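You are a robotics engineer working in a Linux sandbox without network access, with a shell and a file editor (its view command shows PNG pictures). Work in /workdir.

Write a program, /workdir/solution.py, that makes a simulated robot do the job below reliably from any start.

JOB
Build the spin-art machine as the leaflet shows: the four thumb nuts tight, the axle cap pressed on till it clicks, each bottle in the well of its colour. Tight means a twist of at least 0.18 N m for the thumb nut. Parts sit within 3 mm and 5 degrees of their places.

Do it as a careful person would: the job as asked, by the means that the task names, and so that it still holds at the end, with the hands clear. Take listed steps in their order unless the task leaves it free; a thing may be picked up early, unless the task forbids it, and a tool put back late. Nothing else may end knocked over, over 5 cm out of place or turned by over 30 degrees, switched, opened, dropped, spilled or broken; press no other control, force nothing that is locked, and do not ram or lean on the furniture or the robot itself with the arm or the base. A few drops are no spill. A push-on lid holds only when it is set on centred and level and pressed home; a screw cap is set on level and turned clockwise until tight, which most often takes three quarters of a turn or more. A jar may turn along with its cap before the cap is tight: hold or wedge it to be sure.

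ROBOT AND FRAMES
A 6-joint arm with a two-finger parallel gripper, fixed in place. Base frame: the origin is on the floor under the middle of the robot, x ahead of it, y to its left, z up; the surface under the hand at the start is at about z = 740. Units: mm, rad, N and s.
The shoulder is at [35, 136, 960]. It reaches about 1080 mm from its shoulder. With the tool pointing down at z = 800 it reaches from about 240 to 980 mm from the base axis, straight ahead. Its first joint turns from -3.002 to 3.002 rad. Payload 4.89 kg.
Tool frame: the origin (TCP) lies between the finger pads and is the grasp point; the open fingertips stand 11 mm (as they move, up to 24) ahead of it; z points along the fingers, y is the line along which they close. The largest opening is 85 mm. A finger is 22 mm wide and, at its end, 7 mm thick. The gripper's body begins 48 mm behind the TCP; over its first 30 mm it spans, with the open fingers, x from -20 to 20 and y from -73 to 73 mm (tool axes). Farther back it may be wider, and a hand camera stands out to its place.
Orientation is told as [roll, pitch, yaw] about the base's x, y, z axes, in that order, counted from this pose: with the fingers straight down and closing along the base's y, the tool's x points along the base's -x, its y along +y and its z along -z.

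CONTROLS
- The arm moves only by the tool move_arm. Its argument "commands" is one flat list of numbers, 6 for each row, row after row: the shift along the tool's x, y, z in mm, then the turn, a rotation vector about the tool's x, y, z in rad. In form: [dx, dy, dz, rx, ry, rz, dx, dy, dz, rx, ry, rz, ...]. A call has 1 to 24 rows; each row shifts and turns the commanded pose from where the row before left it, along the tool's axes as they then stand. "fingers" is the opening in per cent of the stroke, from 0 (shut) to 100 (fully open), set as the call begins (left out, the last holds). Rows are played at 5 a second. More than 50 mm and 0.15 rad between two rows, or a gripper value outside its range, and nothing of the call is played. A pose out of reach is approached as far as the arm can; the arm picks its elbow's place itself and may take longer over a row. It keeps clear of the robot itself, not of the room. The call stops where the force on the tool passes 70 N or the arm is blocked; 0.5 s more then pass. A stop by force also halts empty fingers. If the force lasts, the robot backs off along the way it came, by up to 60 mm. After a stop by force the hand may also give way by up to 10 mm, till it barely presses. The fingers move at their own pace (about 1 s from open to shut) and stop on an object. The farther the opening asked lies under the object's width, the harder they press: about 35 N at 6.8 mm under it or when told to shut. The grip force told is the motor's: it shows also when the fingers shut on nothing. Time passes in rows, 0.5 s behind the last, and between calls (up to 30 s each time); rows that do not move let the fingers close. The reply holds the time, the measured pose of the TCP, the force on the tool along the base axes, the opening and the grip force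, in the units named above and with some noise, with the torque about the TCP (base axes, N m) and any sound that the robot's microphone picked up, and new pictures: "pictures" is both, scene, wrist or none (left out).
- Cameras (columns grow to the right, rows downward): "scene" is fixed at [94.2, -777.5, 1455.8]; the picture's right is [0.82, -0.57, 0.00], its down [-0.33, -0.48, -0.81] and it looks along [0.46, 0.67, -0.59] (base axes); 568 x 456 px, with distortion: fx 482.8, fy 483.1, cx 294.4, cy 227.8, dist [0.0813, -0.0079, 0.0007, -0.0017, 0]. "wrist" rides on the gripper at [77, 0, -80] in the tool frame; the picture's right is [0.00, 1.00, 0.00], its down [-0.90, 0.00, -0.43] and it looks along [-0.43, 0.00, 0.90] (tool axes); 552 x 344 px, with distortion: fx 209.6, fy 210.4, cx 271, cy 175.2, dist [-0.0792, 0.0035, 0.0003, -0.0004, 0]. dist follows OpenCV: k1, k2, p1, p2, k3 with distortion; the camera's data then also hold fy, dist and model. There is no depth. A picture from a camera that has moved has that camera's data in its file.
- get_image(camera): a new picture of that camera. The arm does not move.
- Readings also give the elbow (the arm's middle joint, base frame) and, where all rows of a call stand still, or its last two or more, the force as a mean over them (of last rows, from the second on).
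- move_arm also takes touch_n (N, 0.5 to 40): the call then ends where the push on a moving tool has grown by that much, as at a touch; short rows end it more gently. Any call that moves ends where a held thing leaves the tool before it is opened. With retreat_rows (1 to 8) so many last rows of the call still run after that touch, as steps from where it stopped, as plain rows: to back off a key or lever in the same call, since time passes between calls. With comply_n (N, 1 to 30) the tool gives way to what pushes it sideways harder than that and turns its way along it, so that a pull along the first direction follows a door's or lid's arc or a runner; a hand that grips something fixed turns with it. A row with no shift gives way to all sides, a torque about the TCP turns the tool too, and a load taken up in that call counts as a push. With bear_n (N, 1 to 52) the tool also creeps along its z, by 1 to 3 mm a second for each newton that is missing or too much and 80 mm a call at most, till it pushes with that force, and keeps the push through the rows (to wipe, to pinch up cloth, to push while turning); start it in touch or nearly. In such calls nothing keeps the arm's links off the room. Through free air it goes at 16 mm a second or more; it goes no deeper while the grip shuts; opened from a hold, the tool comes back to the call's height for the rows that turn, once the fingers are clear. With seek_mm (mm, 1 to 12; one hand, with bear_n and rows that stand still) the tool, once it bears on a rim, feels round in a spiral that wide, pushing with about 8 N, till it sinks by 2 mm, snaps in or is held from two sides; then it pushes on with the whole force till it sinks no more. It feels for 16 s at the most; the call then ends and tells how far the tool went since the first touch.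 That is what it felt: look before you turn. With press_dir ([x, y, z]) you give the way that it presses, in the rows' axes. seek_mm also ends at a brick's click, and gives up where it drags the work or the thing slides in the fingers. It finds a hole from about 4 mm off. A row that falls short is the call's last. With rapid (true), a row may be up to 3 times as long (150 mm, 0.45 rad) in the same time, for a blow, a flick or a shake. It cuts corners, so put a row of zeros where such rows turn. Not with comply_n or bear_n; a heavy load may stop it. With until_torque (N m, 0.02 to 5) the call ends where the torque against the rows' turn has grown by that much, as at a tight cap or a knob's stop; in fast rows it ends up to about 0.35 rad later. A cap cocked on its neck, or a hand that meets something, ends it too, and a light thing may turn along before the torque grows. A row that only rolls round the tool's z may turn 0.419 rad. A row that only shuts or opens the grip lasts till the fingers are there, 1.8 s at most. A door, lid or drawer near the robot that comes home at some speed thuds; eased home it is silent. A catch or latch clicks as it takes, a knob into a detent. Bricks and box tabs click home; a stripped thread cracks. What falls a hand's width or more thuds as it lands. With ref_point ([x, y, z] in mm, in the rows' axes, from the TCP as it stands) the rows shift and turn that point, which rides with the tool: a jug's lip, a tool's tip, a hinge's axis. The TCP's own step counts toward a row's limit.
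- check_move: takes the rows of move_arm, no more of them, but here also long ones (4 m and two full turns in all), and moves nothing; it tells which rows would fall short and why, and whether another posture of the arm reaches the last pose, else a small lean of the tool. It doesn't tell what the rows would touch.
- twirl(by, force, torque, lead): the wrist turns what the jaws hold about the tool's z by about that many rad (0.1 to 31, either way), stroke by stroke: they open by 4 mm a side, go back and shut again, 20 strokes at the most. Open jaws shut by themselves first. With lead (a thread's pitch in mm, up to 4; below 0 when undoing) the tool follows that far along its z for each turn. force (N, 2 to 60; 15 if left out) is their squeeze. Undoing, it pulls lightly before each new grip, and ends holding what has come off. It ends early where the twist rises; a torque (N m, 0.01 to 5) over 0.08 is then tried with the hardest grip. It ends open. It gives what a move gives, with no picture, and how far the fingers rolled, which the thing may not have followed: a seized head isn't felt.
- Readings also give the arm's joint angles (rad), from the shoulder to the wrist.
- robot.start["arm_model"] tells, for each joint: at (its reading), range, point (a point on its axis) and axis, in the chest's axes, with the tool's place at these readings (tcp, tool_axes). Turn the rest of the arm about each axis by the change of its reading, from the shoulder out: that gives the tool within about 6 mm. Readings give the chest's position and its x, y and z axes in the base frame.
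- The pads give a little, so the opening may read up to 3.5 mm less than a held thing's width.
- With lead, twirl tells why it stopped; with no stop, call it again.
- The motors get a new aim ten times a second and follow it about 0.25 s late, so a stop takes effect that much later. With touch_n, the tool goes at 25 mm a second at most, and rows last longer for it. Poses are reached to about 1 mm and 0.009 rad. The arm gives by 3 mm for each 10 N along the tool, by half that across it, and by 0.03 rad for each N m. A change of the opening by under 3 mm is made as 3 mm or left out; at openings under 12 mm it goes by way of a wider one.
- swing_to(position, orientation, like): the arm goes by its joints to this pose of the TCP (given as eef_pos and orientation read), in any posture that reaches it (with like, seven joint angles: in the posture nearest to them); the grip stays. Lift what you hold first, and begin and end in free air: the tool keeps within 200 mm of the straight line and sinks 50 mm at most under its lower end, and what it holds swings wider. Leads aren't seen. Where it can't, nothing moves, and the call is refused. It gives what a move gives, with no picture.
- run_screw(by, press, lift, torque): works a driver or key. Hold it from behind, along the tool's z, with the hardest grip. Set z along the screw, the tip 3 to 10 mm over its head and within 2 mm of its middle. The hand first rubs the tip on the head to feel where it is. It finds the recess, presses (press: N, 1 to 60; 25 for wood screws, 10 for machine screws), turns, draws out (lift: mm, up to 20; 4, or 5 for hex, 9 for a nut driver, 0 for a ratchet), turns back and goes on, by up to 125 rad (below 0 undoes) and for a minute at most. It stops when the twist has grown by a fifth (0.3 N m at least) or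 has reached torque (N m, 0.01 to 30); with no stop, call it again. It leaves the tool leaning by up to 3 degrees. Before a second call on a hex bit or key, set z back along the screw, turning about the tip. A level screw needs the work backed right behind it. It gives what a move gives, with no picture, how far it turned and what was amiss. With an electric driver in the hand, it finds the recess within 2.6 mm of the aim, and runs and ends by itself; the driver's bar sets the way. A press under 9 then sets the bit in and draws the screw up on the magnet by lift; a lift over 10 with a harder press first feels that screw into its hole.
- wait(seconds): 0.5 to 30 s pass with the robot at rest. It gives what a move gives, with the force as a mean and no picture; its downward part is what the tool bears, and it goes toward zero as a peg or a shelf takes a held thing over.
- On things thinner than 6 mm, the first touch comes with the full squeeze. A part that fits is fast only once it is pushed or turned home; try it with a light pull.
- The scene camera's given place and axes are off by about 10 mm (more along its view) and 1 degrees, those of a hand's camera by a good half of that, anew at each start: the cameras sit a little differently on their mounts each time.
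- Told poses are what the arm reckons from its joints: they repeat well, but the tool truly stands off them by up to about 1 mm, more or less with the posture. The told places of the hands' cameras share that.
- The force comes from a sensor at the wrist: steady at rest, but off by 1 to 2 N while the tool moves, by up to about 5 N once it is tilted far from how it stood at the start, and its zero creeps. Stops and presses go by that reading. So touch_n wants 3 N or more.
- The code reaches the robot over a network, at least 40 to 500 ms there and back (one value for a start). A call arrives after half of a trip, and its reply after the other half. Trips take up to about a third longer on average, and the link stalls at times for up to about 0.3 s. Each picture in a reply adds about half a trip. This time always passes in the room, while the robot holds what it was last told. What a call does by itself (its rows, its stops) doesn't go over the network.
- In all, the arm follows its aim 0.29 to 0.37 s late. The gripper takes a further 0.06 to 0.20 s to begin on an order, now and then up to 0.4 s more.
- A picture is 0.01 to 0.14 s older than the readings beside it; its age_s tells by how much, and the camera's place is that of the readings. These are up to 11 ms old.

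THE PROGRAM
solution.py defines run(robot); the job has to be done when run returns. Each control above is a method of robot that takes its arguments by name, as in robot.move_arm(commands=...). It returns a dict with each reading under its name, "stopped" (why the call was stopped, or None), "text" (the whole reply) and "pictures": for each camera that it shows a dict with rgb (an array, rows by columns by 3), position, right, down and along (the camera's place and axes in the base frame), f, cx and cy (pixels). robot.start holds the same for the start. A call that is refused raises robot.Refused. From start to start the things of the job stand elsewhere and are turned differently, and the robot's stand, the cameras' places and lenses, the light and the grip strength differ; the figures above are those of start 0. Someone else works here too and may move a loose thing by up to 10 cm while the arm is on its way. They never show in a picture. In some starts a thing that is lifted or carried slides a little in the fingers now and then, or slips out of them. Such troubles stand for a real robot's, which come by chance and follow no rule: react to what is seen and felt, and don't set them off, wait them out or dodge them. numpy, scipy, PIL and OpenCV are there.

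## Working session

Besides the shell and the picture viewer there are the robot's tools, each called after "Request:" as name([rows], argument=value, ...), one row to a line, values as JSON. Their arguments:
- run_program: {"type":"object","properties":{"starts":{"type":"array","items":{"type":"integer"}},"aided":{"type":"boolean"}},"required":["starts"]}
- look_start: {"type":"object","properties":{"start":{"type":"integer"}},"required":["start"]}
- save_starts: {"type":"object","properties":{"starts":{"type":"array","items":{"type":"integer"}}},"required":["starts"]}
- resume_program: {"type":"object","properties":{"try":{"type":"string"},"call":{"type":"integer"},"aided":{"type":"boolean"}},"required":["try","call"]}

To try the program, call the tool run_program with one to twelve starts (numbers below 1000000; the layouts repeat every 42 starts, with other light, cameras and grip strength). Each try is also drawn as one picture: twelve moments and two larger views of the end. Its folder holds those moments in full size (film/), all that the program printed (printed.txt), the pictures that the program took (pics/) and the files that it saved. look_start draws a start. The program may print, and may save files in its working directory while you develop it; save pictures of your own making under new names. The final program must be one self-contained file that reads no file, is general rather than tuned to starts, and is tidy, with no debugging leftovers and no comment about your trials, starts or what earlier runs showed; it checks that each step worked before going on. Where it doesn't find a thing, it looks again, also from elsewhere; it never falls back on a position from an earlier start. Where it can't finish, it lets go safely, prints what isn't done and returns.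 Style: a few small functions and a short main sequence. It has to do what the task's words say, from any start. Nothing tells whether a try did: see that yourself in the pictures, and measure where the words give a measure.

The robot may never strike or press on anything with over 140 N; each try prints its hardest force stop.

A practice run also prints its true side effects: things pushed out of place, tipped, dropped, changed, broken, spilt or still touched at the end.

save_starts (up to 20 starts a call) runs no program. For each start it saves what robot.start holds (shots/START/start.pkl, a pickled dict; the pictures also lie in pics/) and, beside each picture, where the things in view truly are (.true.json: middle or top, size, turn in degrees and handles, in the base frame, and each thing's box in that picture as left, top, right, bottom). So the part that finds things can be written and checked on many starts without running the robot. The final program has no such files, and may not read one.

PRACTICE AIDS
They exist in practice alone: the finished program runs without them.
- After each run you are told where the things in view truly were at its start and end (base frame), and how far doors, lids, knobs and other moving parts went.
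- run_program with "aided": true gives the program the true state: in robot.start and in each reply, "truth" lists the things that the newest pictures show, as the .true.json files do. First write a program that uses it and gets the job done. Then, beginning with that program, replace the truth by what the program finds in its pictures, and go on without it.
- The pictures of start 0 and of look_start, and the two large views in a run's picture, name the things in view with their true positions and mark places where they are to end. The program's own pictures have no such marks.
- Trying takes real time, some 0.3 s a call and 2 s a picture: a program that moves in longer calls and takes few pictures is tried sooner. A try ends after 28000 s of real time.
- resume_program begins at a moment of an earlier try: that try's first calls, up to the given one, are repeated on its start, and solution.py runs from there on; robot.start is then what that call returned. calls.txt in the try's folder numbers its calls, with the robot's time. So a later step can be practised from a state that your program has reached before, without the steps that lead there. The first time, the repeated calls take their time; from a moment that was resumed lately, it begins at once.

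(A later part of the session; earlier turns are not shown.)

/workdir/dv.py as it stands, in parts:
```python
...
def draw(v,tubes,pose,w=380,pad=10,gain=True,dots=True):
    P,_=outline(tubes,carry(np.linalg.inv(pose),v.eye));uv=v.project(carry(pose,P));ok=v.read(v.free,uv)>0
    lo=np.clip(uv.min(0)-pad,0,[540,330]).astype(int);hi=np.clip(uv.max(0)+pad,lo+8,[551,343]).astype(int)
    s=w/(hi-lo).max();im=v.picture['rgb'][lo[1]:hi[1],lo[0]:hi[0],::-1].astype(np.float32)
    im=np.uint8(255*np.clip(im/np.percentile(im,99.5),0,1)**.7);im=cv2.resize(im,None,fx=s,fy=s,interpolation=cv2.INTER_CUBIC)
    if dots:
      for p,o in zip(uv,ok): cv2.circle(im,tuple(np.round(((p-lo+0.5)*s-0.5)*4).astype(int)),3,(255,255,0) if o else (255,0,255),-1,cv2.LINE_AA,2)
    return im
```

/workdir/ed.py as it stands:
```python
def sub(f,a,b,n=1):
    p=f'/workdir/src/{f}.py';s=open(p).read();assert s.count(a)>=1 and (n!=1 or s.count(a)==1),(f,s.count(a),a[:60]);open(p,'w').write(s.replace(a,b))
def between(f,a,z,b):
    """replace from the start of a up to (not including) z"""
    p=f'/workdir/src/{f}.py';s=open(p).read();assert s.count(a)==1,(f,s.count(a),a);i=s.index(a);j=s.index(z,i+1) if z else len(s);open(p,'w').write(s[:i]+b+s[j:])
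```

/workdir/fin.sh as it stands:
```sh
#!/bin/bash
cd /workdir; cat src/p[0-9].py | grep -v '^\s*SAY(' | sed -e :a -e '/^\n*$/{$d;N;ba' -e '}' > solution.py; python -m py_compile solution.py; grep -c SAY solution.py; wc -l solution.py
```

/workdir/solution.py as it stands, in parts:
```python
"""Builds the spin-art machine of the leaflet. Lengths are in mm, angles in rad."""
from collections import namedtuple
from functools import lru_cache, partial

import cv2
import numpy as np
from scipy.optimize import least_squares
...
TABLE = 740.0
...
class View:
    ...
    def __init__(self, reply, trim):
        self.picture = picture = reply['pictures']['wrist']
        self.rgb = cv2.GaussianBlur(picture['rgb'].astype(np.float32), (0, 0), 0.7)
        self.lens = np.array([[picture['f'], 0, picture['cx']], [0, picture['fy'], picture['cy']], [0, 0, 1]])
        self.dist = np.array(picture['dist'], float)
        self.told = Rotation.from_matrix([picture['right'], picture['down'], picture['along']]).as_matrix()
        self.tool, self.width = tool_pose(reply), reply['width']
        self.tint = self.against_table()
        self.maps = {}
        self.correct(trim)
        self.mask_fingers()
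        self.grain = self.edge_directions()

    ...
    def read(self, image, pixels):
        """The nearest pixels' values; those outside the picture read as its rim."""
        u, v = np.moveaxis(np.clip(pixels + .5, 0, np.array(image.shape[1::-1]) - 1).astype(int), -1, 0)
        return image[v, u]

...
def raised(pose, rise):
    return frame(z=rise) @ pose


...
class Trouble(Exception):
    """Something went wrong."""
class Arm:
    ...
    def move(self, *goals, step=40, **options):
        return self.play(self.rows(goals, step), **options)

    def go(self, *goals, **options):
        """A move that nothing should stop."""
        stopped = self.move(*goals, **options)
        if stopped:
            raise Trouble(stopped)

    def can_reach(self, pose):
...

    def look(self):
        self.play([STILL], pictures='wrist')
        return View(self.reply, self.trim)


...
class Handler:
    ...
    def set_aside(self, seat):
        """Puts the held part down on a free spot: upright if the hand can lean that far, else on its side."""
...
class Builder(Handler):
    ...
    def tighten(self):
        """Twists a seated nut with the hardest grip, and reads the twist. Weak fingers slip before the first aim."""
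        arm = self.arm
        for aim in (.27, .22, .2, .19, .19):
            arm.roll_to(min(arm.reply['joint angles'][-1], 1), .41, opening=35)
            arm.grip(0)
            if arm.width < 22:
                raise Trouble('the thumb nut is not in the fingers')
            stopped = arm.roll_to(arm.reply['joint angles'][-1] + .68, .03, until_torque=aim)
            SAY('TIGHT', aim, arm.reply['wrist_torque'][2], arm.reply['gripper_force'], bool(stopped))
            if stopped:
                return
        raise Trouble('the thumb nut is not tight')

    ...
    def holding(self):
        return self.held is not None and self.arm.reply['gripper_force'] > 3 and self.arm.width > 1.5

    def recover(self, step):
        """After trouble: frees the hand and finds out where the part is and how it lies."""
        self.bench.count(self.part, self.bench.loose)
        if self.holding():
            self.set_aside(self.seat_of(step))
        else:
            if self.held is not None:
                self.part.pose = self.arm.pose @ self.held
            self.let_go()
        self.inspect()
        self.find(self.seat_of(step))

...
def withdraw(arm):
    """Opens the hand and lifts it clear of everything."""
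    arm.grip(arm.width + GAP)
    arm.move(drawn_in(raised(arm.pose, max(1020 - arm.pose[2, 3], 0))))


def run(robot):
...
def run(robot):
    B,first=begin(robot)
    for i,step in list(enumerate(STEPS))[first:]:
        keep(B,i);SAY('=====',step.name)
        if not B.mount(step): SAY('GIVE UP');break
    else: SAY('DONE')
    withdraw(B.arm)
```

Request:
run_program(starts=[106,107,108,109,110,112,113,115,116,118,124,132])

```text
start 106: the program ran to its end; ended at 1486 s after 560 calls; force stops 0; side effects: none; picture: runs/032_start106/film.png
truly, at the start (base frame, mm): spindle gear middle [547.0, -43.0, 769.0], turned -78.0 degrees; double gear middle [701.0, -337.0, 755.0], turned 142.0 degrees; crank gear middle [522.0, -291.0, 765.0], turned 124.0 degrees; spacer middle [896.0, 78.0, 756.0], turned -118.0 degrees; spacer middle [898.0, 282.0, 756.0], turned 93.0 degrees; spacer middle [902.0, 175.0, 756.0], turned -91.0 degrees; spacer middle [885.0, 357.0, 756.0], turned -47.0 degrees; gear cover middle [635.0, 331.0, 750.0], turned 2.0 degrees; splash guard middle [838.0, -188.0, 760.0], turned -86.0 degrees; turntable middle [856.0, -393.0, 750.0], turned 178.0 degrees; round canvas middle [902.0, 507.0, 748.0], turned -127.0 degrees; crank middle [1037.0, -163.0, 760.0], turned -75.0 degrees; dropper bottle middle [658.0, 508.0, 780.0], turned 151.0 degrees; dropper bottle middle [833.0, 576.0, 780.0], turned -177.0 degrees; thumb nut middle [487.0, -74.0, 746.0], turned 8.0 degrees; thumb nut middle [732.0, -147.0, 746.0], turned 46.0 degrees
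truly, at the end (base frame, mm): double gear middle [758.0, 44.0, 783.0], turned 91.0 degrees; crank gear middle [758.0, -19.0, 803.0], turned -91.0 degrees; spacer middle [821.0, -81.0, 784.0], turned -19.0 degrees; spacer middle [694.0, -81.0, 784.0], turned -12.0 degrees; spacer middle [696.0, 165.0, 784.0], turned -172.0 degrees; spacer middle [821.0, 164.0, 784.0], turned -8.0 degrees; gear cover middle [758.0, 42.0, 810.0], turned -90.0 degrees; splash guard middle [757.0, 102.0, 824.0], turned 8.0 degrees; turntable middle [758.0, 102.0, 828.0], turned -31.0 degrees; round canvas middle [757.0, 102.0, 834.0], turned 174.0 degrees; crank middle [757.0, -34.0, 835.0], turned -91.0 degrees; dropper bottle middle [698.0, 21.0, 844.0], turned -173.0 degrees; dropper bottle middle [817.0, 22.0, 844.0], turned 122.0 degrees; thumb nut middle [695.0, -81.0, 810.0], turned 14.0 degrees; thumb nut middle [821.0, -81.0, 810.0], turned 71.0 degrees; thumb nut middle [821.0, 165.0, 810.0], turned -140.0 degrees
thumb nut: stopped in row 7: the held thing left the tool; the commanded pose is now the measured one
thumb nut: the thumb nut is not between the fingers
purple bottle: stopped in row 23: the held thing left the tool; the commanded pose is now the measured one

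start 107: the program ran to its end; ended at 1187 s after 485 calls; force stops 0; side effects: none; picture: runs/032_start107/film.png
truly, at the start (base frame, mm): spindle gear middle [432.0, -16.0, 769.0], turned -38.0 degrees; double gear middle [745.0, -413.0, 755.0], turned 81.0 degrees; crank gear middle [616.0, -187.0, 765.0], turned -91.0 degrees; spacer middle [590.0, 230.0, 756.0], turned -119.0 degrees; spacer middle [900.0, 451.0, 756.0], turned -31.0 degrees; spacer middle [554.0, 104.0, 756.0], turned -120.0 degrees; spacer middle [823.0, 49.0, 756.0], turned 110.0 degrees; gear cover middle [723.0, 346.0, 750.0], turned -3.0 degrees; splash guard middle [785.0, -186.0, 760.0], turned 88.0 degrees; turntable middle [482.0, -299.0, 750.0], turned -153.0 degrees; round canvas middle [736.0, 534.0, 748.0], turned 111.0 degrees; crank middle [875.0, -323.0, 760.0], turned 113.0 degrees; dropper bottle middle [538.0, 216.0, 780.0], turned -168.0 degrees; dropper bottle middle [701.0, 464.0, 780.0], turned -95.0 degrees; thumb nut middle [583.0, 36.0, 746.0], turned 156.0 degrees; thumb nut middle [722.0, 227.0, 746.0], turned -114.0 degrees
truly, at the end (base frame, mm): double gear middle [708.0, 43.0, 783.0], turned 90.0 degrees; crank gear middle [707.0, -21.0, 803.0], turned -151.0 degrees; spacer middle [646.0, 164.0, 784.0], turned -15.0 degrees; spacer middle [644.0, -81.0, 784.0], turned 160.0 degrees; spacer middle [769.0, -84.0, 784.0], turned -119.0 degrees; gear cover middle [707.0, 40.0, 810.0], turned -91.0 degrees; splash guard middle [708.0, 100.0, 824.0], turned 54.0 degrees; turntable middle [709.0, 101.0, 828.0], turned 26.0 degrees; round canvas middle [709.0, 101.0, 834.0], turned -130.0 degrees; crank middle [707.0, -36.0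, 835.0], turned -91.0 degrees; dropper bottle middle [648.0, 20.0, 844.0], turned -108.0 degrees; dropper bottle middle [766.0, 19.0, 844.0], turned 171.0 degrees; thumb nut middle [769.0, -83.0, 810.0], turned 153.0 degrees; thumb nut middle [646.0, 164.0, 810.0], turned 0.0 degrees; thumb nut middle [772.0, 163.0, 810.0], turned -95.0 degrees; thumb nut middle [643.0, -82.0, 810.0], turned -5.0 degrees
spacer: the spacer is not between the fingers

start 108: the program ran to its end; ended at 1306 s after 506 calls; force stops 0; side effects: none; picture: runs/032_start108/film.png
truly, at the start (base frame, mm): spindle gear middle [560.0, -350.0, 769.0], turned 48.0 degrees; double gear middle [571.0, -251.0, 755.0], turned 99.0 degrees; crank gear middle [699.0, -118.0, 765.0], turned -89.0 degrees; spacer middle [876.0, 485.0, 756.0], turned 179.0 degrees; spacer middle [882.0, 230.0, 756.0], turned -67.0 degrees; spacer middle [644.0, 233.0, 756.0], turned 22.0 degrees; spacer middle [885.0, -8.0, 756.0], turned -143.0 degrees; gear cover middle [767.0, 348.0, 750.0], turned 1.0 degrees; splash guard middle [724.0, -300.0, 760.0], turned -179.0 degrees; turntable middle [923.0, -329.0, 750.0], turned -65.0 degrees; round canvas middle [796.0, 636.0, 748.0], turned -7.0 degrees; crank middle [890.0, 105.0, 760.0], turned -74.0 degrees; dropper bottle middle [467.0, 343.0, 780.0], turned 28.0 degrees; dropper bottle middle [567.0, 529.0, 780.0], turned 148.0 degrees; thumb nut middle [542.0, 333.0, 746.0], turned 132.0 degrees; thumb nut middle [491.0, 153.0, 746.0], turned 85.0 degrees
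truly, at the end (base frame, mm): double gear middle [754.0, 90.0, 783.0], turned 91.0 degrees; crank gear middle [756.0, 27.0, 803.0], turned 32.0 degrees; spacer middle [695.0, -38.0, 784.0], turned 18.0 degrees; spacer middle [686.0, 207.0, 784.0], turned -18.0 degrees; spacer middle [821.0, -34.0, 784.0], turned -48.0 degrees; gear cover middle [753.0, 87.0, 810.0], turned -88.0 degrees; splash guard middle [751.0, 148.0, 824.0], turned -28.0 degrees; turntable middle [752.0, 147.0, 828.0], turned -29.0 degrees; round canvas middle [751.0, 147.0, 834.0], turned 25.0 degrees; crank middle [757.0, 11.0, 835.0], turned -88.0 degrees; dropper bottle middle [694.0, 65.0, 844.0], turned -90.0 degrees; dropper bottle middle [813.0, 70.0, 844.0], turned 57.0 degrees; thumb nut middle [686.0, 208.0, 810.0], turned 159.0 degrees; thumb nut middle [812.0, 213.0, 810.0], turned 112.0 degrees; thumb nut middle [821.0, -33.0, 810.0], turned 99.0 degrees; thumb nut middle [695.0, -38.0, 810.0], turned 150.0 degrees

start 109: the program ran to its end; ended at 1480 s after 580 calls; force stops 0; side effects: none; picture: runs/032_start109/film.png
truly, at the start (base frame, mm): spindle gear middle [778.0, -294.0, 769.0], turned 114.0 degrees; double gear middle [592.0, -176.0, 755.0], turned -127.0 degrees; crank gear middle [634.0, -24.0, 765.0], turned -94.0 degrees; spacer middle [841.0, 352.0, 756.0], turned -54.0 degrees; spacer middle [593.0, 136.0, 756.0], turned -57.0 degrees; spacer middle [940.0, 491.0, 756.0], turned 69.0 degrees; spacer middle [577.0, 242.0, 756.0], turned -81.0 degrees; gear cover middle [728.0, 470.0, 750.0], turned 0.0 degrees; splash guard middle [796.0, -67.0, 760.0], turned -74.0 degrees; turntable middle [964.0, -123.0, 750.0],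 turned 143.0 degrees; round canvas middle [926.0, 570.0, 748.0], turned -135.0 degrees; crank middle [841.0, 112.0, 760.0], turned -77.0 degrees; dropper bottle middle [558.0, 290.0, 780.0], turned 143.0 degrees; dropper bottle middle [576.0, 352.0, 780.0], turned 169.0 degrees; thumb nut middle [857.0, 236.0, 746.0], turned -162.0 degrees; thumb nut middle [452.0, 76.0, 746.0], turned 1.0 degrees
truly, at the end (base frame, mm): double gear middle [707.0, 196.0, 783.0], turned -63.0 degrees; crank gear middle [707.0, 133.0, 803.0], turned -151.0 degrees; spacer middle [642.0, 71.0, 784.0], turned -154.0 degrees; spacer middle [768.0, 70.0, 784.0], turned -157.0 degrees; spacer middle [771.0, 316.0, 784.0], turned 15.0 degrees; spacer middle [646.0, 318.0, 784.0], turned -34.0 degrees; gear cover middle [707.0, 193.0, 810.0], turned -91.0 degrees; splash guard middle [709.0, 253.0, 824.0], turned 14.0 degrees; turntable middle [708.0, 254.0, 828.0], turned -152.0 degrees; round canvas middle [707.0, 254.0, 834.0], turned 12.0 degrees; crank middle [706.0, 117.0, 835.0], turned -91.0 degrees; dropper bottle middle [648.0, 174.0, 844.0], turned 166.0 degrees; dropper bottle middle [767.0, 172.0, 844.0], turned 104.0 degrees; thumb nut middle [768.0, 70.0, 810.0], turned 108.0 degrees; thumb nut middle [642.0, 71.0, 810.0], turned 54.0 degrees; thumb nut middle [771.0, 316.0, 810.0], turned 114.0 degrees
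double gear: stopped in row 7: the held thing left the tool; the commanded pose is now the measured one
thumb nut: the thumb nut is not between the fingers
thumb nut: stopped in row 9: the held thing left the tool; the commanded pose is now the measured one
thumb nut: stopped in row 16: the held thing left the tool; the commanded pose is now the measured one

start 110: the program ran to its end; ended at 1078 s after 486 calls; force stops 0; side effects: none; picture: runs/032_start110/film.png
truly, at the start (base frame, mm): spindle gear middle [553.0, -30.0, 769.0], turned 79.0 degrees; double gear middle [524.0, -317.0, 755.0], turned 134.0 degrees; crank gear middle [630.0, -156.0, 765.0], turned 88.0 degrees; spacer middle [524.0, 310.0, 756.0], turned 56.0 degrees; spacer middle [878.0, 141.0, 756.0], turned -102.0 degrees; spacer middle [759.0, 263.0, 756.0], turned 117.0 degrees; spacer middle [583.0, 219.0, 756.0], turned -54.0 degrees; gear cover middle [772.0, 399.0, 750.0], turned 0.0 degrees; splash guard middle [851.0, -190.0, 760.0], turned -89.0 degrees; turntable middle [789.0, -356.0, 750.0], turned -70.0 degrees; round canvas middle [991.0, 473.0, 748.0], turned -17.0 degrees; crank middle [881.0, -37.0, 760.0], turned -98.0 degrees; dropper bottle middle [465.0, 294.0, 780.0], turned 145.0 degrees; dropper bottle middle [835.0, 585.0, 780.0], turned -126.0 degrees; thumb nut middle [512.0, 180.0, 746.0], turned -24.0 degrees; thumb nut middle [636.0, -27.0, 746.0], turned -46.0 degrees
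truly, at the end (base frame, mm): double gear middle [754.0, 94.0, 783.0], turned 88.0 degrees; crank gear middle [753.0, 31.0, 803.0], turned -152.0 degrees; spacer middle [816.0, -32.0, 784.0], turned -155.0 degrees; spacer middle [693.0, 216.0, 784.0], turned 40.0 degrees; spacer middle [689.0, -30.0, 784.0], turned -157.0 degrees; gear cover middle [754.0, 92.0, 810.0], turned -91.0 degrees; splash guard middle [755.0, 151.0, 824.0], turned 31.0 degrees; turntable middle [755.0, 153.0, 828.0], turned -25.0 degrees; round canvas middle [755.0, 152.0, 834.0], turned -170.0 degrees; crank middle [753.0, 15.0, 835.0], turned -92.0 degrees; dropper bottle middle [694.0, 73.0, 844.0], turned 175.0 degrees; dropper bottle middle [813.0, 71.0, 844.0], turned 169.0 degrees; thumb nut middle [693.0, 216.0, 810.0], turned -2.0 degrees; thumb nut middle [815.0, -32.0, 810.0], turned 2.0 degrees; thumb nut middle [819.0, 214.0, 810.0], turned 58.0 degrees; thumb nut middle [689.0, -30.0, 810.0], turned 5.0 degrees

start 112: the program ran to its end; ended at 1023 s after 464 calls; force stops 0; side effects: none; picture: runs/032_start112/film.png
truly, at the start (base frame, mm): spindle gear middle [822.0, -269.0, 769.0], turned -84.0 degrees; double gear middle [676.0, -221.0, 755.0], turned -65.0 degrees; crank gear middle [477.0, -105.0, 765.0], turned -157.0 degrees; spacer middle [831.0, 114.0, 756.0], turned 1.0 degrees; spacer middle [842.0, -27.0, 756.0], turned 164.0 degrees; spacer middle [789.0, 275.0, 756.0], turned -105.0 degrees; spacer middle [827.0, 204.0, 756.0], turned 141.0 degrees; gear cover middle [751.0, 414.0, 750.0], turned 5.0 degrees; splash guard middle [823.0, -145.0, 760.0], turned -90.0 degrees; turntable middle [849.0, -367.0, 750.0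], turned -9.0 degrees; round canvas middle [675.0, 615.0, 748.0], turned 152.0 degrees; crank middle [831.0, 36.0, 760.0], turned -80.0 degrees; dropper bottle middle [458.0, 434.0, 780.0], turned 13.0 degrees; dropper bottle middle [538.0, 588.0, 780.0], turned -36.0 degrees; thumb nut middle [567.0, 128.0, 746.0], turned -170.0 degrees; thumb nut middle [523.0, 303.0, 746.0], turned 143.0 degrees
truly, at the end (base frame, mm): double gear middle [705.0, 91.0, 783.0], turned -92.0 degrees; crank gear middle [702.0, 28.0, 803.0], turned 148.0 degrees; spacer middle [636.0, -31.0, 784.0], turned -75.0 degrees; spacer middle [762.0, -36.0, 784.0], turned 108.0 degrees; spacer middle [646.0, 214.0, 784.0], turned -37.0 degrees; gear cover middle [705.0, 88.0, 810.0], turned -92.0 degrees; splash guard middle [707.0, 147.0, 824.0], turned -178.0 degrees; turntable middle [706.0, 149.0, 828.0], turned -95.0 degrees; round canvas middle [707.0, 148.0, 834.0], turned -154.0 degrees; crank middle [701.0, 12.0, 835.0], turned -92.0 degrees; dropper bottle middle [644.0, 71.0, 844.0], turned -108.0 degrees; dropper bottle middle [764.0, 65.0, 844.0], turned 21.0 degrees; thumb nut middle [646.0, 214.0, 810.0], turned -122.0 degrees; thumb nut middle [772.0, 209.0, 810.0], turned 159.0 degrees; thumb nut middle [762.0, -37.0, 810.0], turned 153.0 degrees; thumb nut middle [636.0, -32.0, 810.0], turned -158.0 degrees

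start 113: the program ran to its end; ended at 1060 s after 475 calls; force stops 0; side effects: none; picture: runs/032_start113/film.png
truly, at the start (base frame, mm): spindle gear middle [628.0, -291.0, 769.0], turned 119.0 degrees; double gear middle [602.0, -400.0, 755.0], turned -57.0 degrees; crank gear middle [492.0, -152.0, 765.0], turned -97.0 degrees; spacer middle [536.0, 471.0, 756.0], turned -55.0 degrees; spacer middle [776.0, 125.0, 756.0], turned 110.0 degrees; spacer middle [902.0, 288.0, 756.0], turned 3.0 degrees; spacer middle [801.0, 178.0, 756.0], turned -172.0 degrees; gear cover middle [678.0, 320.0, 750.0], turned 0.0 degrees; splash guard middle [769.0, -193.0, 760.0], turned -89.0 degrees; turntable middle [932.0, -299.0, 750.0], turned -31.0 degrees; round canvas middle [450.0, 452.0, 748.0], turned 95.0 degrees; crank middle [791.0, 12.0, 760.0], turned 54.0 degrees; dropper bottle middle [788.0, 484.0, 780.0], turned 90.0 degrees; dropper bottle middle [682.0, 435.0, 780.0], turned -158.0 degrees; thumb nut middle [472.0, 188.0, 746.0], turned 118.0 degrees; thumb nut middle [445.0, 84.0, 746.0], turned -49.0 degrees
truly, at the end (base frame, mm): double gear middle [656.0, 42.0, 783.0], turned -89.0 degrees; crank gear middle [657.0, -21.0, 803.0], turned -150.0 degrees; spacer middle [594.0, -83.0, 784.0], turned -168.0 degrees; spacer middle [720.0, -82.0, 784.0], turned 26.0 degrees; spacer middle [593.0, 163.0, 784.0], turned -76.0 degrees; gear cover middle [656.0, 40.0, 810.0], turned -90.0 degrees; splash guard middle [656.0, 100.0, 824.0], turned -116.0 degrees; turntable middle [656.0, 100.0, 828.0], turned 157.0 degrees; round canvas middle [656.0, 100.0, 834.0], turned 158.0 degrees; crank middle [657.0, -36.0, 835.0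], turned -90.0 degrees; dropper bottle middle [596.0, 19.0, 844.0], turned 123.0 degrees; dropper bottle middle [716.0, 20.0, 844.0], turned 142.0 degrees; thumb nut middle [593.0, 163.0, 810.0], turned 143.0 degrees; thumb nut middle [719.0, 163.0, 810.0], turned 6.0 degrees; thumb nut middle [594.0, -83.0, 810.0], turned -66.0 degrees; thumb nut middle [720.0, -83.0, 810.0], turned 94.0 degrees

start 115: the program ran to its end; ended at 1187 s after 516 calls; force stops 0; side effects: none; picture: runs/032_start115/film.png
truly, at the start (base frame, mm): spindle gear middle [591.0, 15.0, 769.0], turned 56.0 degrees; double gear middle [637.0, -72.0, 755.0], turned -90.0 degrees; crank gear middle [495.0, 9.0, 765.0], turned -175.0 degrees; spacer middle [542.0, 193.0, 756.0], turned -112.0 degrees; spacer middle [972.0, 526.0, 756.0], turned -175.0 degrees; spacer middle [854.0, 459.0, 756.0], turned 90.0 degrees; spacer middle [792.0, 303.0, 756.0], turned 124.0 degrees; gear cover middle [687.0, 502.0, 750.0], turned -2.0 degrees; splash guard middle [765.0, -20.0, 760.0], turned -88.0 degrees; turntable middle [826.0, -201.0, 750.0], turned -122.0 degrees; round canvas middle [731.0, 689.0, 748.0], turned -79.0 degrees; crank middle [797.0, 219.0, 760.0], turned -100.0 degrees; dropper bottle middle [459.0, 735.0, 780.0], turned 177.0 degrees; dropper bottle middle [520.0, 668.0, 780.0], turned 59.0 degrees; thumb nut middle [415.0, 509.0, 746.0], turned -23.0 degrees; thumb nut middle [527.0, 125.0, 746.0], turned 15.0 degrees
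truly, at the end (base frame, mm): double gear middle [658.0, 242.0, 783.0], turned 89.0 degrees; crank gear middle [657.0, 178.0, 803.0], turned 150.0 degrees; spacer middle [720.0, 116.0, 784.0], turned -134.0 degrees; spacer middle [594.0, 116.0, 784.0], turned 88.0 degrees; spacer middle [595.0, 363.0, 784.0], turned 11.0 degrees; gear cover middle [658.0, 239.0, 810.0], turned -90.0 degrees; splash guard middle [658.0, 299.0, 824.0], turned -29.0 degrees; turntable middle [659.0, 299.0, 828.0], turned -146.0 degrees; round canvas middle [658.0, 299.0, 834.0], turned 167.0 degrees; crank middle [657.0, 163.0, 835.0], turned -90.0 degrees; dropper bottle middle [598.0, 219.0, 844.0], turned 150.0 degrees; dropper bottle middle [717.0, 219.0, 844.0], turned -61.0 degrees; thumb nut middle [721.0, 362.0, 810.0], turned 2.0 degrees; thumb nut middle [720.0, 116.0, 810.0], turned -57.0 degrees; thumb nut middle [595.0, 363.0, 810.0], turned 115.0 degrees; thumb nut middle [594.0, 117.0, 810.0], turned -99.0 degrees
cover: the cover is not between the fingers

start 116: the program ran to its end; ended at 1084 s after 502 calls; force stops 0; side effects: none; picture: runs/032_start116/film.png
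truly, at the start (base frame, mm): spindle gear middle [813.0, -232.0, 769.0], turned 132.0 degrees; double gear middle [489.0, -197.0, 755.0], turned 61.0 degrees; crank gear middle [453.0, -11.0, 765.0], turned 6.0 degrees; spacer middle [935.0, 446.0, 756.0], turned 126.0 degrees; spacer middle [524.0, 154.0, 756.0], turned -35.0 degrees; spacer middle [855.0, 222.0, 756.0], turned 118.0 degrees; spacer middle [548.0, 305.0, 756.0], turned -2.0 degrees; gear cover middle [721.0, 414.0, 750.0], turned 1.0 degrees; splash guard middle [793.0, -94.0, 760.0], turned -96.0 degrees; turntable middle [977.0, -310.0, 750.0], turned -167.0 degrees; round canvas middle [491.0, 518.0, 748.0], turned -152.0 degrees; crank middle [843.0, 32.0, 760.0], turned 10.0 degrees; dropper bottle middle [729.0, 609.0, 780.0], turned 4.0 degrees; dropper bottle middle [823.0, 570.0, 780.0], turned -154.0 degrees; thumb nut middle [564.0, 89.0, 746.0], turned 112.0 degrees; thumb nut middle [599.0, -110.0, 746.0], turned 88.0 degrees
truly, at the end (base frame, mm): double gear middle [707.0, 138.0, 783.0], turned 90.0 degrees; crank gear middle [707.0, 75.0, 803.0], turned 91.0 degrees; spacer middle [645.0, 12.0, 784.0], turned 12.0 degrees; spacer middle [771.0, 13.0, 784.0], turned 43.0 degrees; spacer middle [642.0, 258.0, 784.0], turned 70.0 degrees; gear cover middle [707.0, 135.0, 810.0], turned -89.0 degrees; splash guard middle [706.0, 196.0, 824.0], turned -139.0 degrees; turntable middle [706.0, 196.0, 828.0], turned 87.0 degrees; round canvas middle [705.0, 196.0, 834.0], turned 116.0 degrees; crank middle [707.0, 59.0, 835.0], turned -89.0 degrees; dropper bottle middle [647.0, 114.0, 844.0], turned 7.0 degrees; dropper bottle middle [767.0, 115.0, 844.0], turned 149.0 degrees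; thumb nut middle [645.0, 12.0, 810.0], turned 54.0 degrees; thumb nut middle [771.0, 13.0, 810.0], turned 51.0 degrees; thumb nut middle [643.0, 258.0, 810.0], turned -35.0 degrees; thumb nut middle [769.0, 259.0, 810.0], turned -172.0 degrees

start 118: the program ran to its end; ended at 1070 s after 488 calls; force stops 0; side effects: none; picture: runs/032_start118/film.png
truly, at the start (base frame, mm): spindle gear middle [762.0, -230.0, 769.0], turned 153.0 degrees; double gear middle [559.0, -25.0, 755.0], turned 110.0 degrees; crank gear middle [689.0, -18.0, 765.0], turned -2.0 degrees; spacer middle [561.0, 335.0, 756.0], turned 136.0 degrees; spacer middle [982.0, 449.0, 756.0], turned -53.0 degrees; spacer middle [874.0, 302.0, 756.0], turned -78.0 degrees; spacer middle [634.0, 311.0, 756.0], turned -160.0 degrees; gear cover middle [781.0, 485.0, 750.0], turned 2.0 degrees; splash guard middle [873.0, -45.0, 760.0], turned -90.0 degrees; turntable middle [928.0, -307.0, 750.0], turned 11.0 degrees; round canvas middle [845.0, 696.0, 748.0], turned 44.0 degrees; crank middle [895.0, 149.0, 760.0], turned -130.0 degrees; dropper bottle middle [505.0, 385.0, 780.0], turned 149.0 degrees; dropper bottle middle [532.0, 540.0, 780.0], turned -179.0 degrees; thumb nut middle [637.0, 135.0, 746.0], turned -106.0 degrees; thumb nut middle [542.0, 263.0, 746.0], turned -11.0 degrees
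truly, at the end (base frame, mm): double gear middle [756.0, 193.0, 783.0], turned 90.0 degrees; crank gear middle [756.0, 130.0, 803.0], turned -30.0 degrees; spacer middle [693.0, 67.0, 784.0], turned 119.0 degrees; spacer middle [819.0, 67.0, 784.0], turned -6.0 degrees; spacer middle [694.0, 313.0, 784.0], turned -56.0 degrees; gear cover middle [756.0, 190.0, 810.0], turned -90.0 degrees; splash guard middle [757.0, 251.0, 824.0], turned 152.0 degrees; turntable middle [757.0, 250.0, 828.0], turned -29.0 degrees; round canvas middle [757.0, 250.0, 834.0], turned 74.0 degrees; crank middle [757.0, 114.0, 835.0], turned -90.0 degrees; dropper bottle middle [697.0, 170.0, 844.0], turned -179.0 degrees; dropper bottle middle [817.0, 170.0, 844.0], turned -93.0 degrees; thumb nut middle [693.0, 68.0, 810.0], turned -113.0 degrees; thumb nut middle [820.0, 313.0, 810.0], turned 22.0 degrees; thumb nut middle [694.0, 314.0, 810.0], turned -158.0 degrees; thumb nut middle [819.0, 67.0, 810.0], turned -151.0 degrees

start 124: the program ran to its end; ended at 1389 s after 549 calls; force stops 0; side effects: none; picture: runs/032_start124/film.png
truly, at the start (base frame, mm): spindle gear middle [706.0, -281.0, 769.0], turned 44.0 degrees; double gear middle [477.0, -113.0, 755.0], turned 113.0 degrees; crank gear middle [732.0, -100.0, 765.0], turned 2.0 degrees; spacer middle [551.0, 327.0, 756.0], turned -53.0 degrees; spacer middle [893.0, 96.0, 756.0], turned -48.0 degrees; spacer middle [908.0, 166.0, 756.0], turned 3.0 degrees; spacer middle [992.0, 416.0, 756.0], turned -83.0 degrees; gear cover middle [781.0, 446.0, 750.0], turned 83.0 degrees; splash guard middle [873.0, -95.0, 760.0], turned -90.0 degrees; turntable middle [823.0, -311.0, 750.0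], turned 7.0 degrees; round canvas middle [461.0, 605.0, 748.0], turned 25.0 degrees; crank middle [805.0, -205.0, 760.0], turned 169.0 degrees; dropper bottle middle [600.0, 271.0, 780.0], turned 54.0 degrees; dropper bottle middle [483.0, 269.0, 780.0], turned -140.0 degrees; thumb nut middle [637.0, 24.0, 746.0], turned 32.0 degrees; thumb nut middle [589.0, 106.0, 746.0], turned -147.0 degrees
truly, at the end (base frame, mm): double gear middle [751.0, 146.0, 783.0], turned -93.0 degrees; crank gear middle [747.0, 83.0, 803.0], turned 86.0 degrees; spacer middle [695.0, 270.0, 784.0], turned 53.0 degrees; spacer middle [806.0, 17.0, 784.0], turned -8.0 degrees; spacer middle [680.0, 24.0, 784.0], turned 106.0 degrees; gear cover middle [750.0, 144.0, 810.0], turned -93.0 degrees; splash guard middle [754.0, 203.0, 824.0], turned 1.0 degrees; turntable middle [754.0, 204.0, 828.0], turned 86.0 degrees; round canvas middle [753.0, 204.0, 834.0], turned -99.0 degrees; crank middle [746.0, 67.0, 835.0], turned -94.0 degrees; dropper bottle middle [689.0, 127.0, 844.0], turned 111.0 degrees; dropper bottle middle [808.0, 120.0, 844.0], turned 152.0 degrees; thumb nut middle [806.0, 17.0, 810.0], turned -31.0 degrees; thumb nut middle [695.0, 270.0, 810.0], turned -114.0 degrees; thumb nut middle [820.0, 263.0, 810.0], turned -79.0 degrees; thumb nut middle [680.0, 25.0, 810.0], turned -75.0 degrees
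spacer: stopped in row 15: the held thing left the tool; the commanded pose is now the measured one
spacer: stopped in row 15: the held thing left the tool; the commanded pose is now the measured one
thumb nut: stopped in row 5: the held thing left the tool; the commanded pose is now the measured one

start 132: the program ran to its end; ended at 1250 s after 508 calls; force stops 0; side effects: none; picture: runs/032_start132/film.png
truly, at the start (base frame, mm): spindle gear middle [635.0, -197.0, 769.0], turned 66.0 degrees; double gear middle [607.0, -70.0, 755.0], turned 93.0 degrees; crank gear middle [473.0, -13.0, 765.0], turned -175.0 degrees; spacer middle [862.0, 439.0, 756.0], turned 41.0 degrees; spacer middle [924.0, 491.0, 756.0], turned -163.0 degrees; spacer middle [775.0, 247.0, 756.0], turned -115.0 degrees; spacer middle [778.0, 289.0, 756.0], turned -111.0 degrees; gear cover middle [678.0, 470.0, 750.0], turned 0.0 degrees; splash guard middle [762.0, -46.0, 760.0], turned -89.0 degrees; turntable middle [792.0, -223.0, 750.0], turned 11.0 degrees; round canvas middle [444.0, 445.0, 748.0], turned -74.0 degrees; crank middle [799.0, 154.0, 760.0], turned 92.0 degrees; dropper bottle middle [477.0, 681.0, 780.0], turned 55.0 degrees; dropper bottle middle [539.0, 644.0, 780.0], turned -58.0 degrees; thumb nut middle [499.0, 337.0, 746.0], turned 75.0 degrees; thumb nut middle [446.0, 265.0, 746.0], turned 145.0 degrees
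truly, at the end (base frame, mm): double gear middle [659.0, 192.0, 783.0], turned -91.0 degrees; crank gear middle [659.0, 129.0, 803.0], turned -90.0 degrees; spacer middle [595.0, 67.0, 784.0], turned -39.0 degrees; spacer middle [722.0, 66.0, 784.0], turned 75.0 degrees; spacer middle [597.0, 313.0, 784.0], turned -8.0 degrees; gear cover middle [659.0, 189.0, 810.0], turned -90.0 degrees; splash guard middle [660.0, 249.0, 824.0], turned -29.0 degrees; turntable middle [660.0, 250.0, 828.0], turned 90.0 degrees; round canvas middle [661.0, 251.0, 834.0], turned 43.0 degrees; crank middle [659.0, 113.0, 835.0], turned -90.0 degrees; dropper bottle middle [600.0, 170.0, 844.0], turned 26.0 degrees; dropper bottle middle [719.0, 168.0, 844.0], turned -149.0 degrees; thumb nut middle [597.0, 313.0, 810.0], turned 69.0 degrees; thumb nut middle [595.0, 67.0, 810.0], turned 117.0 degrees; thumb nut middle [721.0, 66.0, 810.0], turned 25.0 degrees; thumb nut middle [723.0, 312.0, 810.0], turned 5.0 degrees
spacer: the spacer is not between the fingers
```

```bash
cd /workdir; for r in runs/032_start*; do echo -n "${r:14}: $(tail -n 5 $r/log.txt | grep -c DONE) snap$(grep -c 'PRESS.*snap' $r/log.txt) g$(grep -c GRAZE $r/log.txt) | "; done; echo; grep -h GRAZE runs/032_start*/log.txt | cut -c5- | head -12; cat > o60.py <<'E'
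import re,glob,numpy as np,sys
for k in sys.argv[1:]:
  T=[];
  for r in sorted(glob.glob(f'runs/{k}_start*')):
    L=[l.split() for l in open(r+'/log.txt') if l.strip().startswith('TIGHT')]
    T+=[(r[9:],float(l[1]),float(l[2]),float(l[3]),l[4]) for l in L]
  ok=[t for t in T if t[4]=='True']
  print(k,len(T),len(ok),'aims',sorted(t[1] for t in ok)[:6],'lowest',sorted((abs(t[2]),t[0],t[1]) for t in ok)[:6])
E
python o60.py 029 031 032; grep -h -B3 TIGHT runs/032_start112/log.txt | head -4 | cut -c1-330
```

```text
106: 1 snap1 g0 | 107: 1 snap1 g0 | 108: 1 snap1 g0 | 109: 1 snap1 g0 | 110: 1 snap1 g0 | 112: 1 snap1 g0 | 113: 1 snap1 g0 | 115: 1 snap1 g0 | 116: 1 snap1 g0 | 118: 1 snap1 g0 | 124: 1 snap1 g1 | 132: 1 snap1 g0 | 
GRAZE [0]
029 53 48 aims [0.2, 0.22, 0.22, 0.22, 0.27, 0.27] lowest [(0.01, 'start61', 0.27), (0.02, 'start50', 0.22), (0.03, 'start50', 0.22), (0.04, 'start47', 0.27), (0.04, 'start56', 0.27), (0.04, 'start56', 0.27)]
031 48 48 aims [0.27, 0.27, 0.27, 0.27, 0.27, 0.27] lowest [(0.03, 'start93', 0.27), (0.05, 'start93', 0.27), (0.05, 'start93', 0.27), (0.07, 'start84', 0.27), (0.07, 'start84', 0.27), (0.07, 'start88', 0.27)]
032 48 48 aims [0.27, 0.27, 0.27, 0.27, 0.27, 0.27] lowest [(0.04, 'start109', 0.27), (0.04, 'start113', 0.27), (0.05, 'start107', 0.27), (0.07, 'start110', 0.27), (0.08, 'start107', 0.27), (0.08, 'start124', 0.27)]
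#200 move_arm n=2 {'fingers': 41.18} -> t=424.5 p=[772.8, -34.5, 831.7] o=[-0.002, 0.0, 2.365] F=[-0.38, -0.03, -0.39] T=[0.05, -0.04, 0.01] w=34.8 g=0.0 stop=None 
#201 move_arm n=2 {'fingers': 0.0} -> t=426.1 p=[772.8, -34.5, 831.8] o=[-0.002, 0.0, 2.365] F=[-0.26, -0.25, -0.14] T=[-0.21, 0.15, 0.02] w=26.0 g=39.5 stop=None 
#202 move_arm n=24 {'until_torque': 0.27} -> t=432.7 p=[772.7, -34.5, 831.8] o=[0.0, 0.0, 1.924] F=[-0.5, -0.3, -0.9] T=[0.03, 0.05, -0.11] w=25.2 g=39.9 stop=stopped in row 17: the torque grew by the amount asked; the commanded pose is now the measured one 
    TIGHT 0.27 -0.11 39.9 True
```

View /workdir/runs/032_start124/film.png

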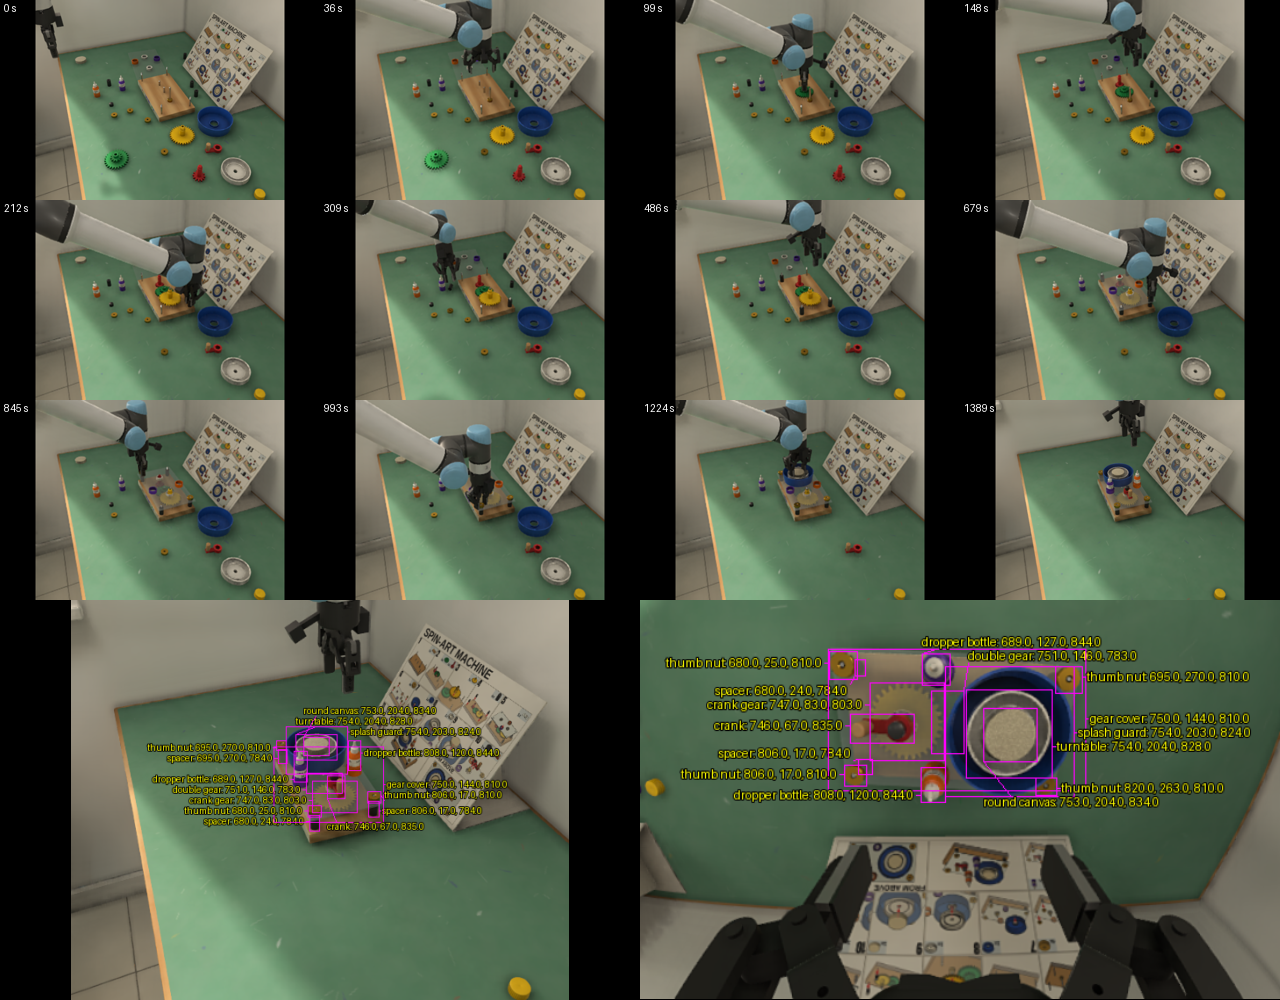

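```bash
cd /workdir; grep -h -B1 'TIGHT.*True' runs/0{28,29,31,32}_start*/log.txt | grep '^#' | sed 's/.*stop=//; s/in row [0-9]*//' | cut -c1-60 | sort | uniq -c; grep -h -B1 'TIGHT.*True' runs/0{28,29,31,32}_start*/log.txt | grep -o 'in row [0-9]*' | awk '{print $3}' | sort -n | uniq -c | tr '\n' ';'; echo; grep -B4 'TIGHT 0.27 -\?0.01 ' runs/029_start61/log.txt | cut -c1-260; cat > o61.py <<'E'
import ast,re,collections
s=open('solution.py').read();t=ast.parse(s)
words=collections.Counter(re.findall(r'[A-Za-z_]\w*',s))
for n in ast.walk(t):
    if isinstance(n,(ast.FunctionDef,ast.ClassDef)) and words[n.name]<2: print('unused def',n.name)
    if isinstance(n,ast.FunctionDef):
        st={x.id for x in ast.walk(n) if isinstance(x,ast.Name) and isinstance(x.ctx,ast.Store)}|{a.arg for a in n.args.args}
        ld={x.id for x in ast.walk(n) if isinstance(x,ast.Name) and isinstance(x.ctx,ast.Load)}
        if st-ld-{'_','self'}: print('unused in',n.name,st-ld-{'_','self'})
        if n.end_lineno-n.lineno>26: print('long',n.name,n.end_lineno-n.lineno+1)
for n in t.body:
    if isinstance(n,ast.Assign):
        for x in ast.walk(n.targets[0]):
            if isinstance(x,ast.Name) and words[x.id]<2: print('unused const',x.id)
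for n in ast.walk(t):
    if isinstance(n,ast.Attribute) and isinstance(n.ctx,ast.Store) and len(re.findall(r'\.'+n.attr+r'\b',s))<2: print('unused attr',n.attr)
E
./fin.sh; python o61.py
```

```text
    192 stopped : the torque grew by the amount asked; the commanded
      6 4;      5 5;     10 6;     11 7;     23 8;     35 9;     30 10;     16 11;     13 12;      7 13;      8 14;     10 15;      5 16;      4 17;      1 18;      4 19;      2 20;      2 23;
    TURNED 37.9 [-0.09, -0.02, -0.12]
#295 move_arm n=2 {'fingers': 41.18} -> t=691.0 p=[645.0, 18.2, 833.2] o=[0.0, 0.0, 2.464] F=[-0.51, 0.28, -0.53] T=[-0.02, -0.07, 0.0] w=35.7 g=0.2 stop=None 
#296 move_arm n=2 {'fingers': 0.0} -> t=692.4 p=[645.0, 18.2, 833.2] o=[0.0, 0.0, 2.464] F=[-0.49, 0.28, -0.37] T=[-0.06, -0.14, 0.02] w=25.2 g=26.5 stop=None 
#297 move_arm n=24 {'until_torque': 0.27} -> t=697.0 p=[644.8, 18.2, 833.2] o=[0.0, 0.0, 2.206] F=[-0.4, -0.2, -0.2] T=[0.06, -0.08, -0.01] w=25.5 g=25.8 stop=stopped in row 11: the torque grew by the amount asked; the commanded pose is now the measured one 
    TIGHT 0.27 -0.01 25.8 True
0
1584 solution.py
long examine 37
unused def run
unused attr picture
```

```bash
cd /workdir; cp -r src src_old6; cat > e.py <<'E'
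from ed import *
sub('p1','''"""Builds the spin-art machine of the leaflet. Lengths are in mm, angles in rad."""''','''"""Builds the spin-art machine of the leaflet. Lengths are in mm, angles in rad.

The wrist camera finds the board and the parts by their colours and outlines. Each step of the leaflet
takes a part, sets it on its seat by feel and checks it in a picture. A part that was moved or has slipped
out is searched for, stood up if need be, and taken again. The main sequence is run(), at the end.
"""''')
sub('p2','''self.picture = picture = reply''','''picture = reply''')
sub('p4','''    def look(self):''','''    def gripping(self):
        return self.reply['gripper_force'] > 3 and self.width > 1.5

    def look(self):''')
sub('p6','''self.held is not None and self.arm.reply['gripper_force'] > 3 and self.arm.width > 1.5''','''self.held is not None and self.arm.gripping()''')
sub('p6','''"""Twists a seated nut with the hardest grip, and reads the twist. Weak fingers slip before the first aim."""''','''"""Twists a seated nut, with the hardest grip, up to a torque in N m. Where the fingers slip, it aims lower."""''')
sub('p6','''            if stopped:
                return
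        raise Trouble('the thumb nut is not tight')''','''            if 'torque' in str(stopped):
                return
        raise Trouble('the thumb nut is not tight')''')
sub('p6','''    """Opens the hand and lifts it clear of everything."""
''','''    """Sets down what the hand may still hold, opens it and lifts it clear of everything."""
    if arm.gripping():
        arm.move(raised(arm.pose, TABLE - arm.pose[2, 3]), step=2.5, touch_n=3)
''')
sub('p6','''        if self.holding():
            self.set_aside(seat)
        return False''','''        if self.holding():
            self.set_aside(seat)
        return False''')
E
python e.py; sed -i "s/im=v.picture\['rgb'\]/im=v.rgb/" dv.py; ./fin.sh; python o61.py; awk 'length>120{print NR": "$0}' solution.py; grep -n -i -E 'start [0-9]|trial|debug|pickle|open\(|truth|LOG' solution.py | grep -v -i 'np.log\|logarithm'; grep -n '#' solution.py | cut -c1-150; sed -n '/^class Builder/,$p' solution.py | sed -n '68,125p'; tail -22 solution.py; cp solution.py final_v1.py
```

```text
0
1594 solution.py
long examine 37
618:    wood = cv2.morphologyEx(np.uint8(view.colour('wood') > .5), cv2.MORPH_OPEN, np.ones((7, 7)))
831:        bare = cv2.morphologyEx(np.uint8(bare > .5), cv2.MORPH_OPEN, disc(6))
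845:        self.map_others(bare, cv2.morphologyEx(top & (1 - bare) & (1 - known), cv2.MORPH_OPEN, disc(6)))
849:        wide = cv2.dilate(cv2.morphologyEx(things, cv2.MORPH_OPEN, disc(40)), disc(20)) & things
22:# ---------------------------------------------------------------- the kit
24:# Ranges of redness, blueness, brightness and brightness less twice the redness. They are logarithms,
25:# counted from the table top nearby.
41:# These colours fade to 'glare' where strong light drives the camera to its limit.
44:# A part is a stack of upright tubes. teeth: 6 for a hexagon, more for a gear, -6 for a hexagonal bore, 1 for a dome.
46:# A ring of points on a part that show a colour or, with shows=False, do not.
48:# In the part's frame: the opening, the height of the fingertips, the turn of the hand, its place, and how far
49:# it leans off the part's axis, along the pads (pitch) and across them (roll).
51:# period: the turn after which it looks the same (0 if round); spare: grips that only serve to move it;
52:# sway: the most roll at which the pads still take it, tipping it as they shut.
132:# The leaflet's steps: a part, its place on the board, and over the board's top the height of its foot when it
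133:# rests there and when it first meets what it goes on. twists: degrees to try where teeth or flats do not meet;
134:# key: the part on whose hexagon it sits; push: the force, in N, with which it is set down.
152:# ---------------------------------------------------------------- geometry
246:# ---------------------------------------------------------------- seeing
248:# How far a pose is likely to be off: three shifts and three turns.
253:# The least support by edges at which a part counts as seen.
255:# The tilts, in degrees, at which a fallen part may come to rest, and how likely they are.
668:# ---------------------------------------------------------------- the bench
671:# How far from the board a part of this kit may lie.
856:# ---------------------------------------------------------------- the arm
861:# What it costs to come within so many mm of a thing, and to ask for what the arm cannot do.
864:# The underside of the wrist's housings and of the forearm, from the forearm's end.
1068:# ---------------------------------------------------------------- finding, taking and moving parts
1073:# The heights over the table at which a fallen part may come to rest; the likelier ones are named more often.
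1341:# ---------------------------------------------------------------- building
1536:# ---------------------------------------------------------------- getting ready
                    raise Trouble('the thumb nut stops too early')
                return
            if end == 2.9:
                arm.roll_to(-2.9, .41, opening=35)
                if arm.pose[2, 3] > low[2, 3] + 1.5:
                    arm.go(raised(arm.pose, low[2, 3] - arm.pose[2, 3]))
        raise Trouble('the thumb nut does not take')

    def tighten(self):
        """Twists a seated nut, with the hardest grip, up to a torque in N m. Where the fingers slip, it aims lower."""
        arm = self.arm
        for aim in (.27, .22, .2, .19, .19):
            arm.roll_to(min(arm.reply['joint angles'][-1], 1), .41, opening=35)
            arm.grip(0)
            if arm.width < 22:
                raise Trouble('the thumb nut is not in the fingers')
            stopped = arm.roll_to(arm.reply['joint angles'][-1] + .68, .03, until_torque=aim)
            if 'torque' in str(stopped):
                return
        raise Trouble('the thumb nut is not tight')

    def press_cap(self):
        """Presses on the cap with the shut fingertips, harder and harder, until it clicks."""
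        arm = self.arm
        top = hand(*carry(self.part.pose, (0, 0, 15 + finger_length(0))), stance(arm.pose)[3])
        arm.go(raised(top, max(arm.pose[2, 3] - top[2, 3], 12)), opening=0)
        arm.go(raised(top, 6))
        arm.move(raised(top, -4), step=2, touch_n=4)
        pushed = 0
        while 'snap' not in arm.sounds and arm.reply['ft_force'][2] < 56 and pushed < 32:
            arm.play([[0, 0, 2.5, 0, 0, 0], STILL])
            pushed += 2.5
        arm.play([[0, 0, -pushed / 3 - 8, 0, 0, 0]] * 3)
        arm.grip(30)
        if 'snap' not in arm.sounds:
            raise Trouble('the axle cap did not click')

    def seat_of(self, step):
        keys = [heading(part.pose) - heading(self.bench.board) for part in self.bench.mounted if part.name == step.key]
        return self.bench.board @ frame(*step.place, step.seat, wrap(sum(keys), PI / 3))

    def fetch(self, seat):
        """Takes the part the way it is mounted, by way of a free spot if it has to."""
        for _ in range(5):
            if self.pick(seat):
                return
            self.set_aside(seat)
        raise Trouble(f'the {self.part.name} cannot be taken upright')

    def put_on(self, step):
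        """Puts the part on its seat, lets go, and makes sure that it is there."""
        arm, part, seat = self.arm, self.part, self.seat_of(step)
        self.fetch(seat)
        arm.sounds = ''
        seat = self.insert(step, seat)
        if step.name == 'crank':
            seat = frame(*seat[:3, 3], heading(self.bench.board))
            self.twist_to(heading(seat))
    bench.survey(wide, [step.name for step in STEPS])
    return bench


def withdraw(arm):
    """Sets down what the hand may still hold, opens it and lifts it clear of everything."""
    if arm.gripping():
        arm.move(raised(arm.pose, TABLE - arm.pose[2, 3]), step=2.5, touch_n=3)
    arm.grip(arm.width + GAP)
    arm.move(drawn_in(raised(arm.pose, max(1020 - arm.pose[2, 3], 0))))


def run(robot):
    arm, steps = Arm(robot), list(STEPS)
    try:
        builder = Builder(arm, set_up(arm))
        while steps and builder.mount(steps[0]):
            steps.pop(0)
    except (Trouble, robot.Refused) as trouble:
        print(f'Stopped: {trouble}')
    withdraw(arm)
    print('Not done: ' + ', '.join(step.name for step in steps) if steps else 'The machine is built.')
```

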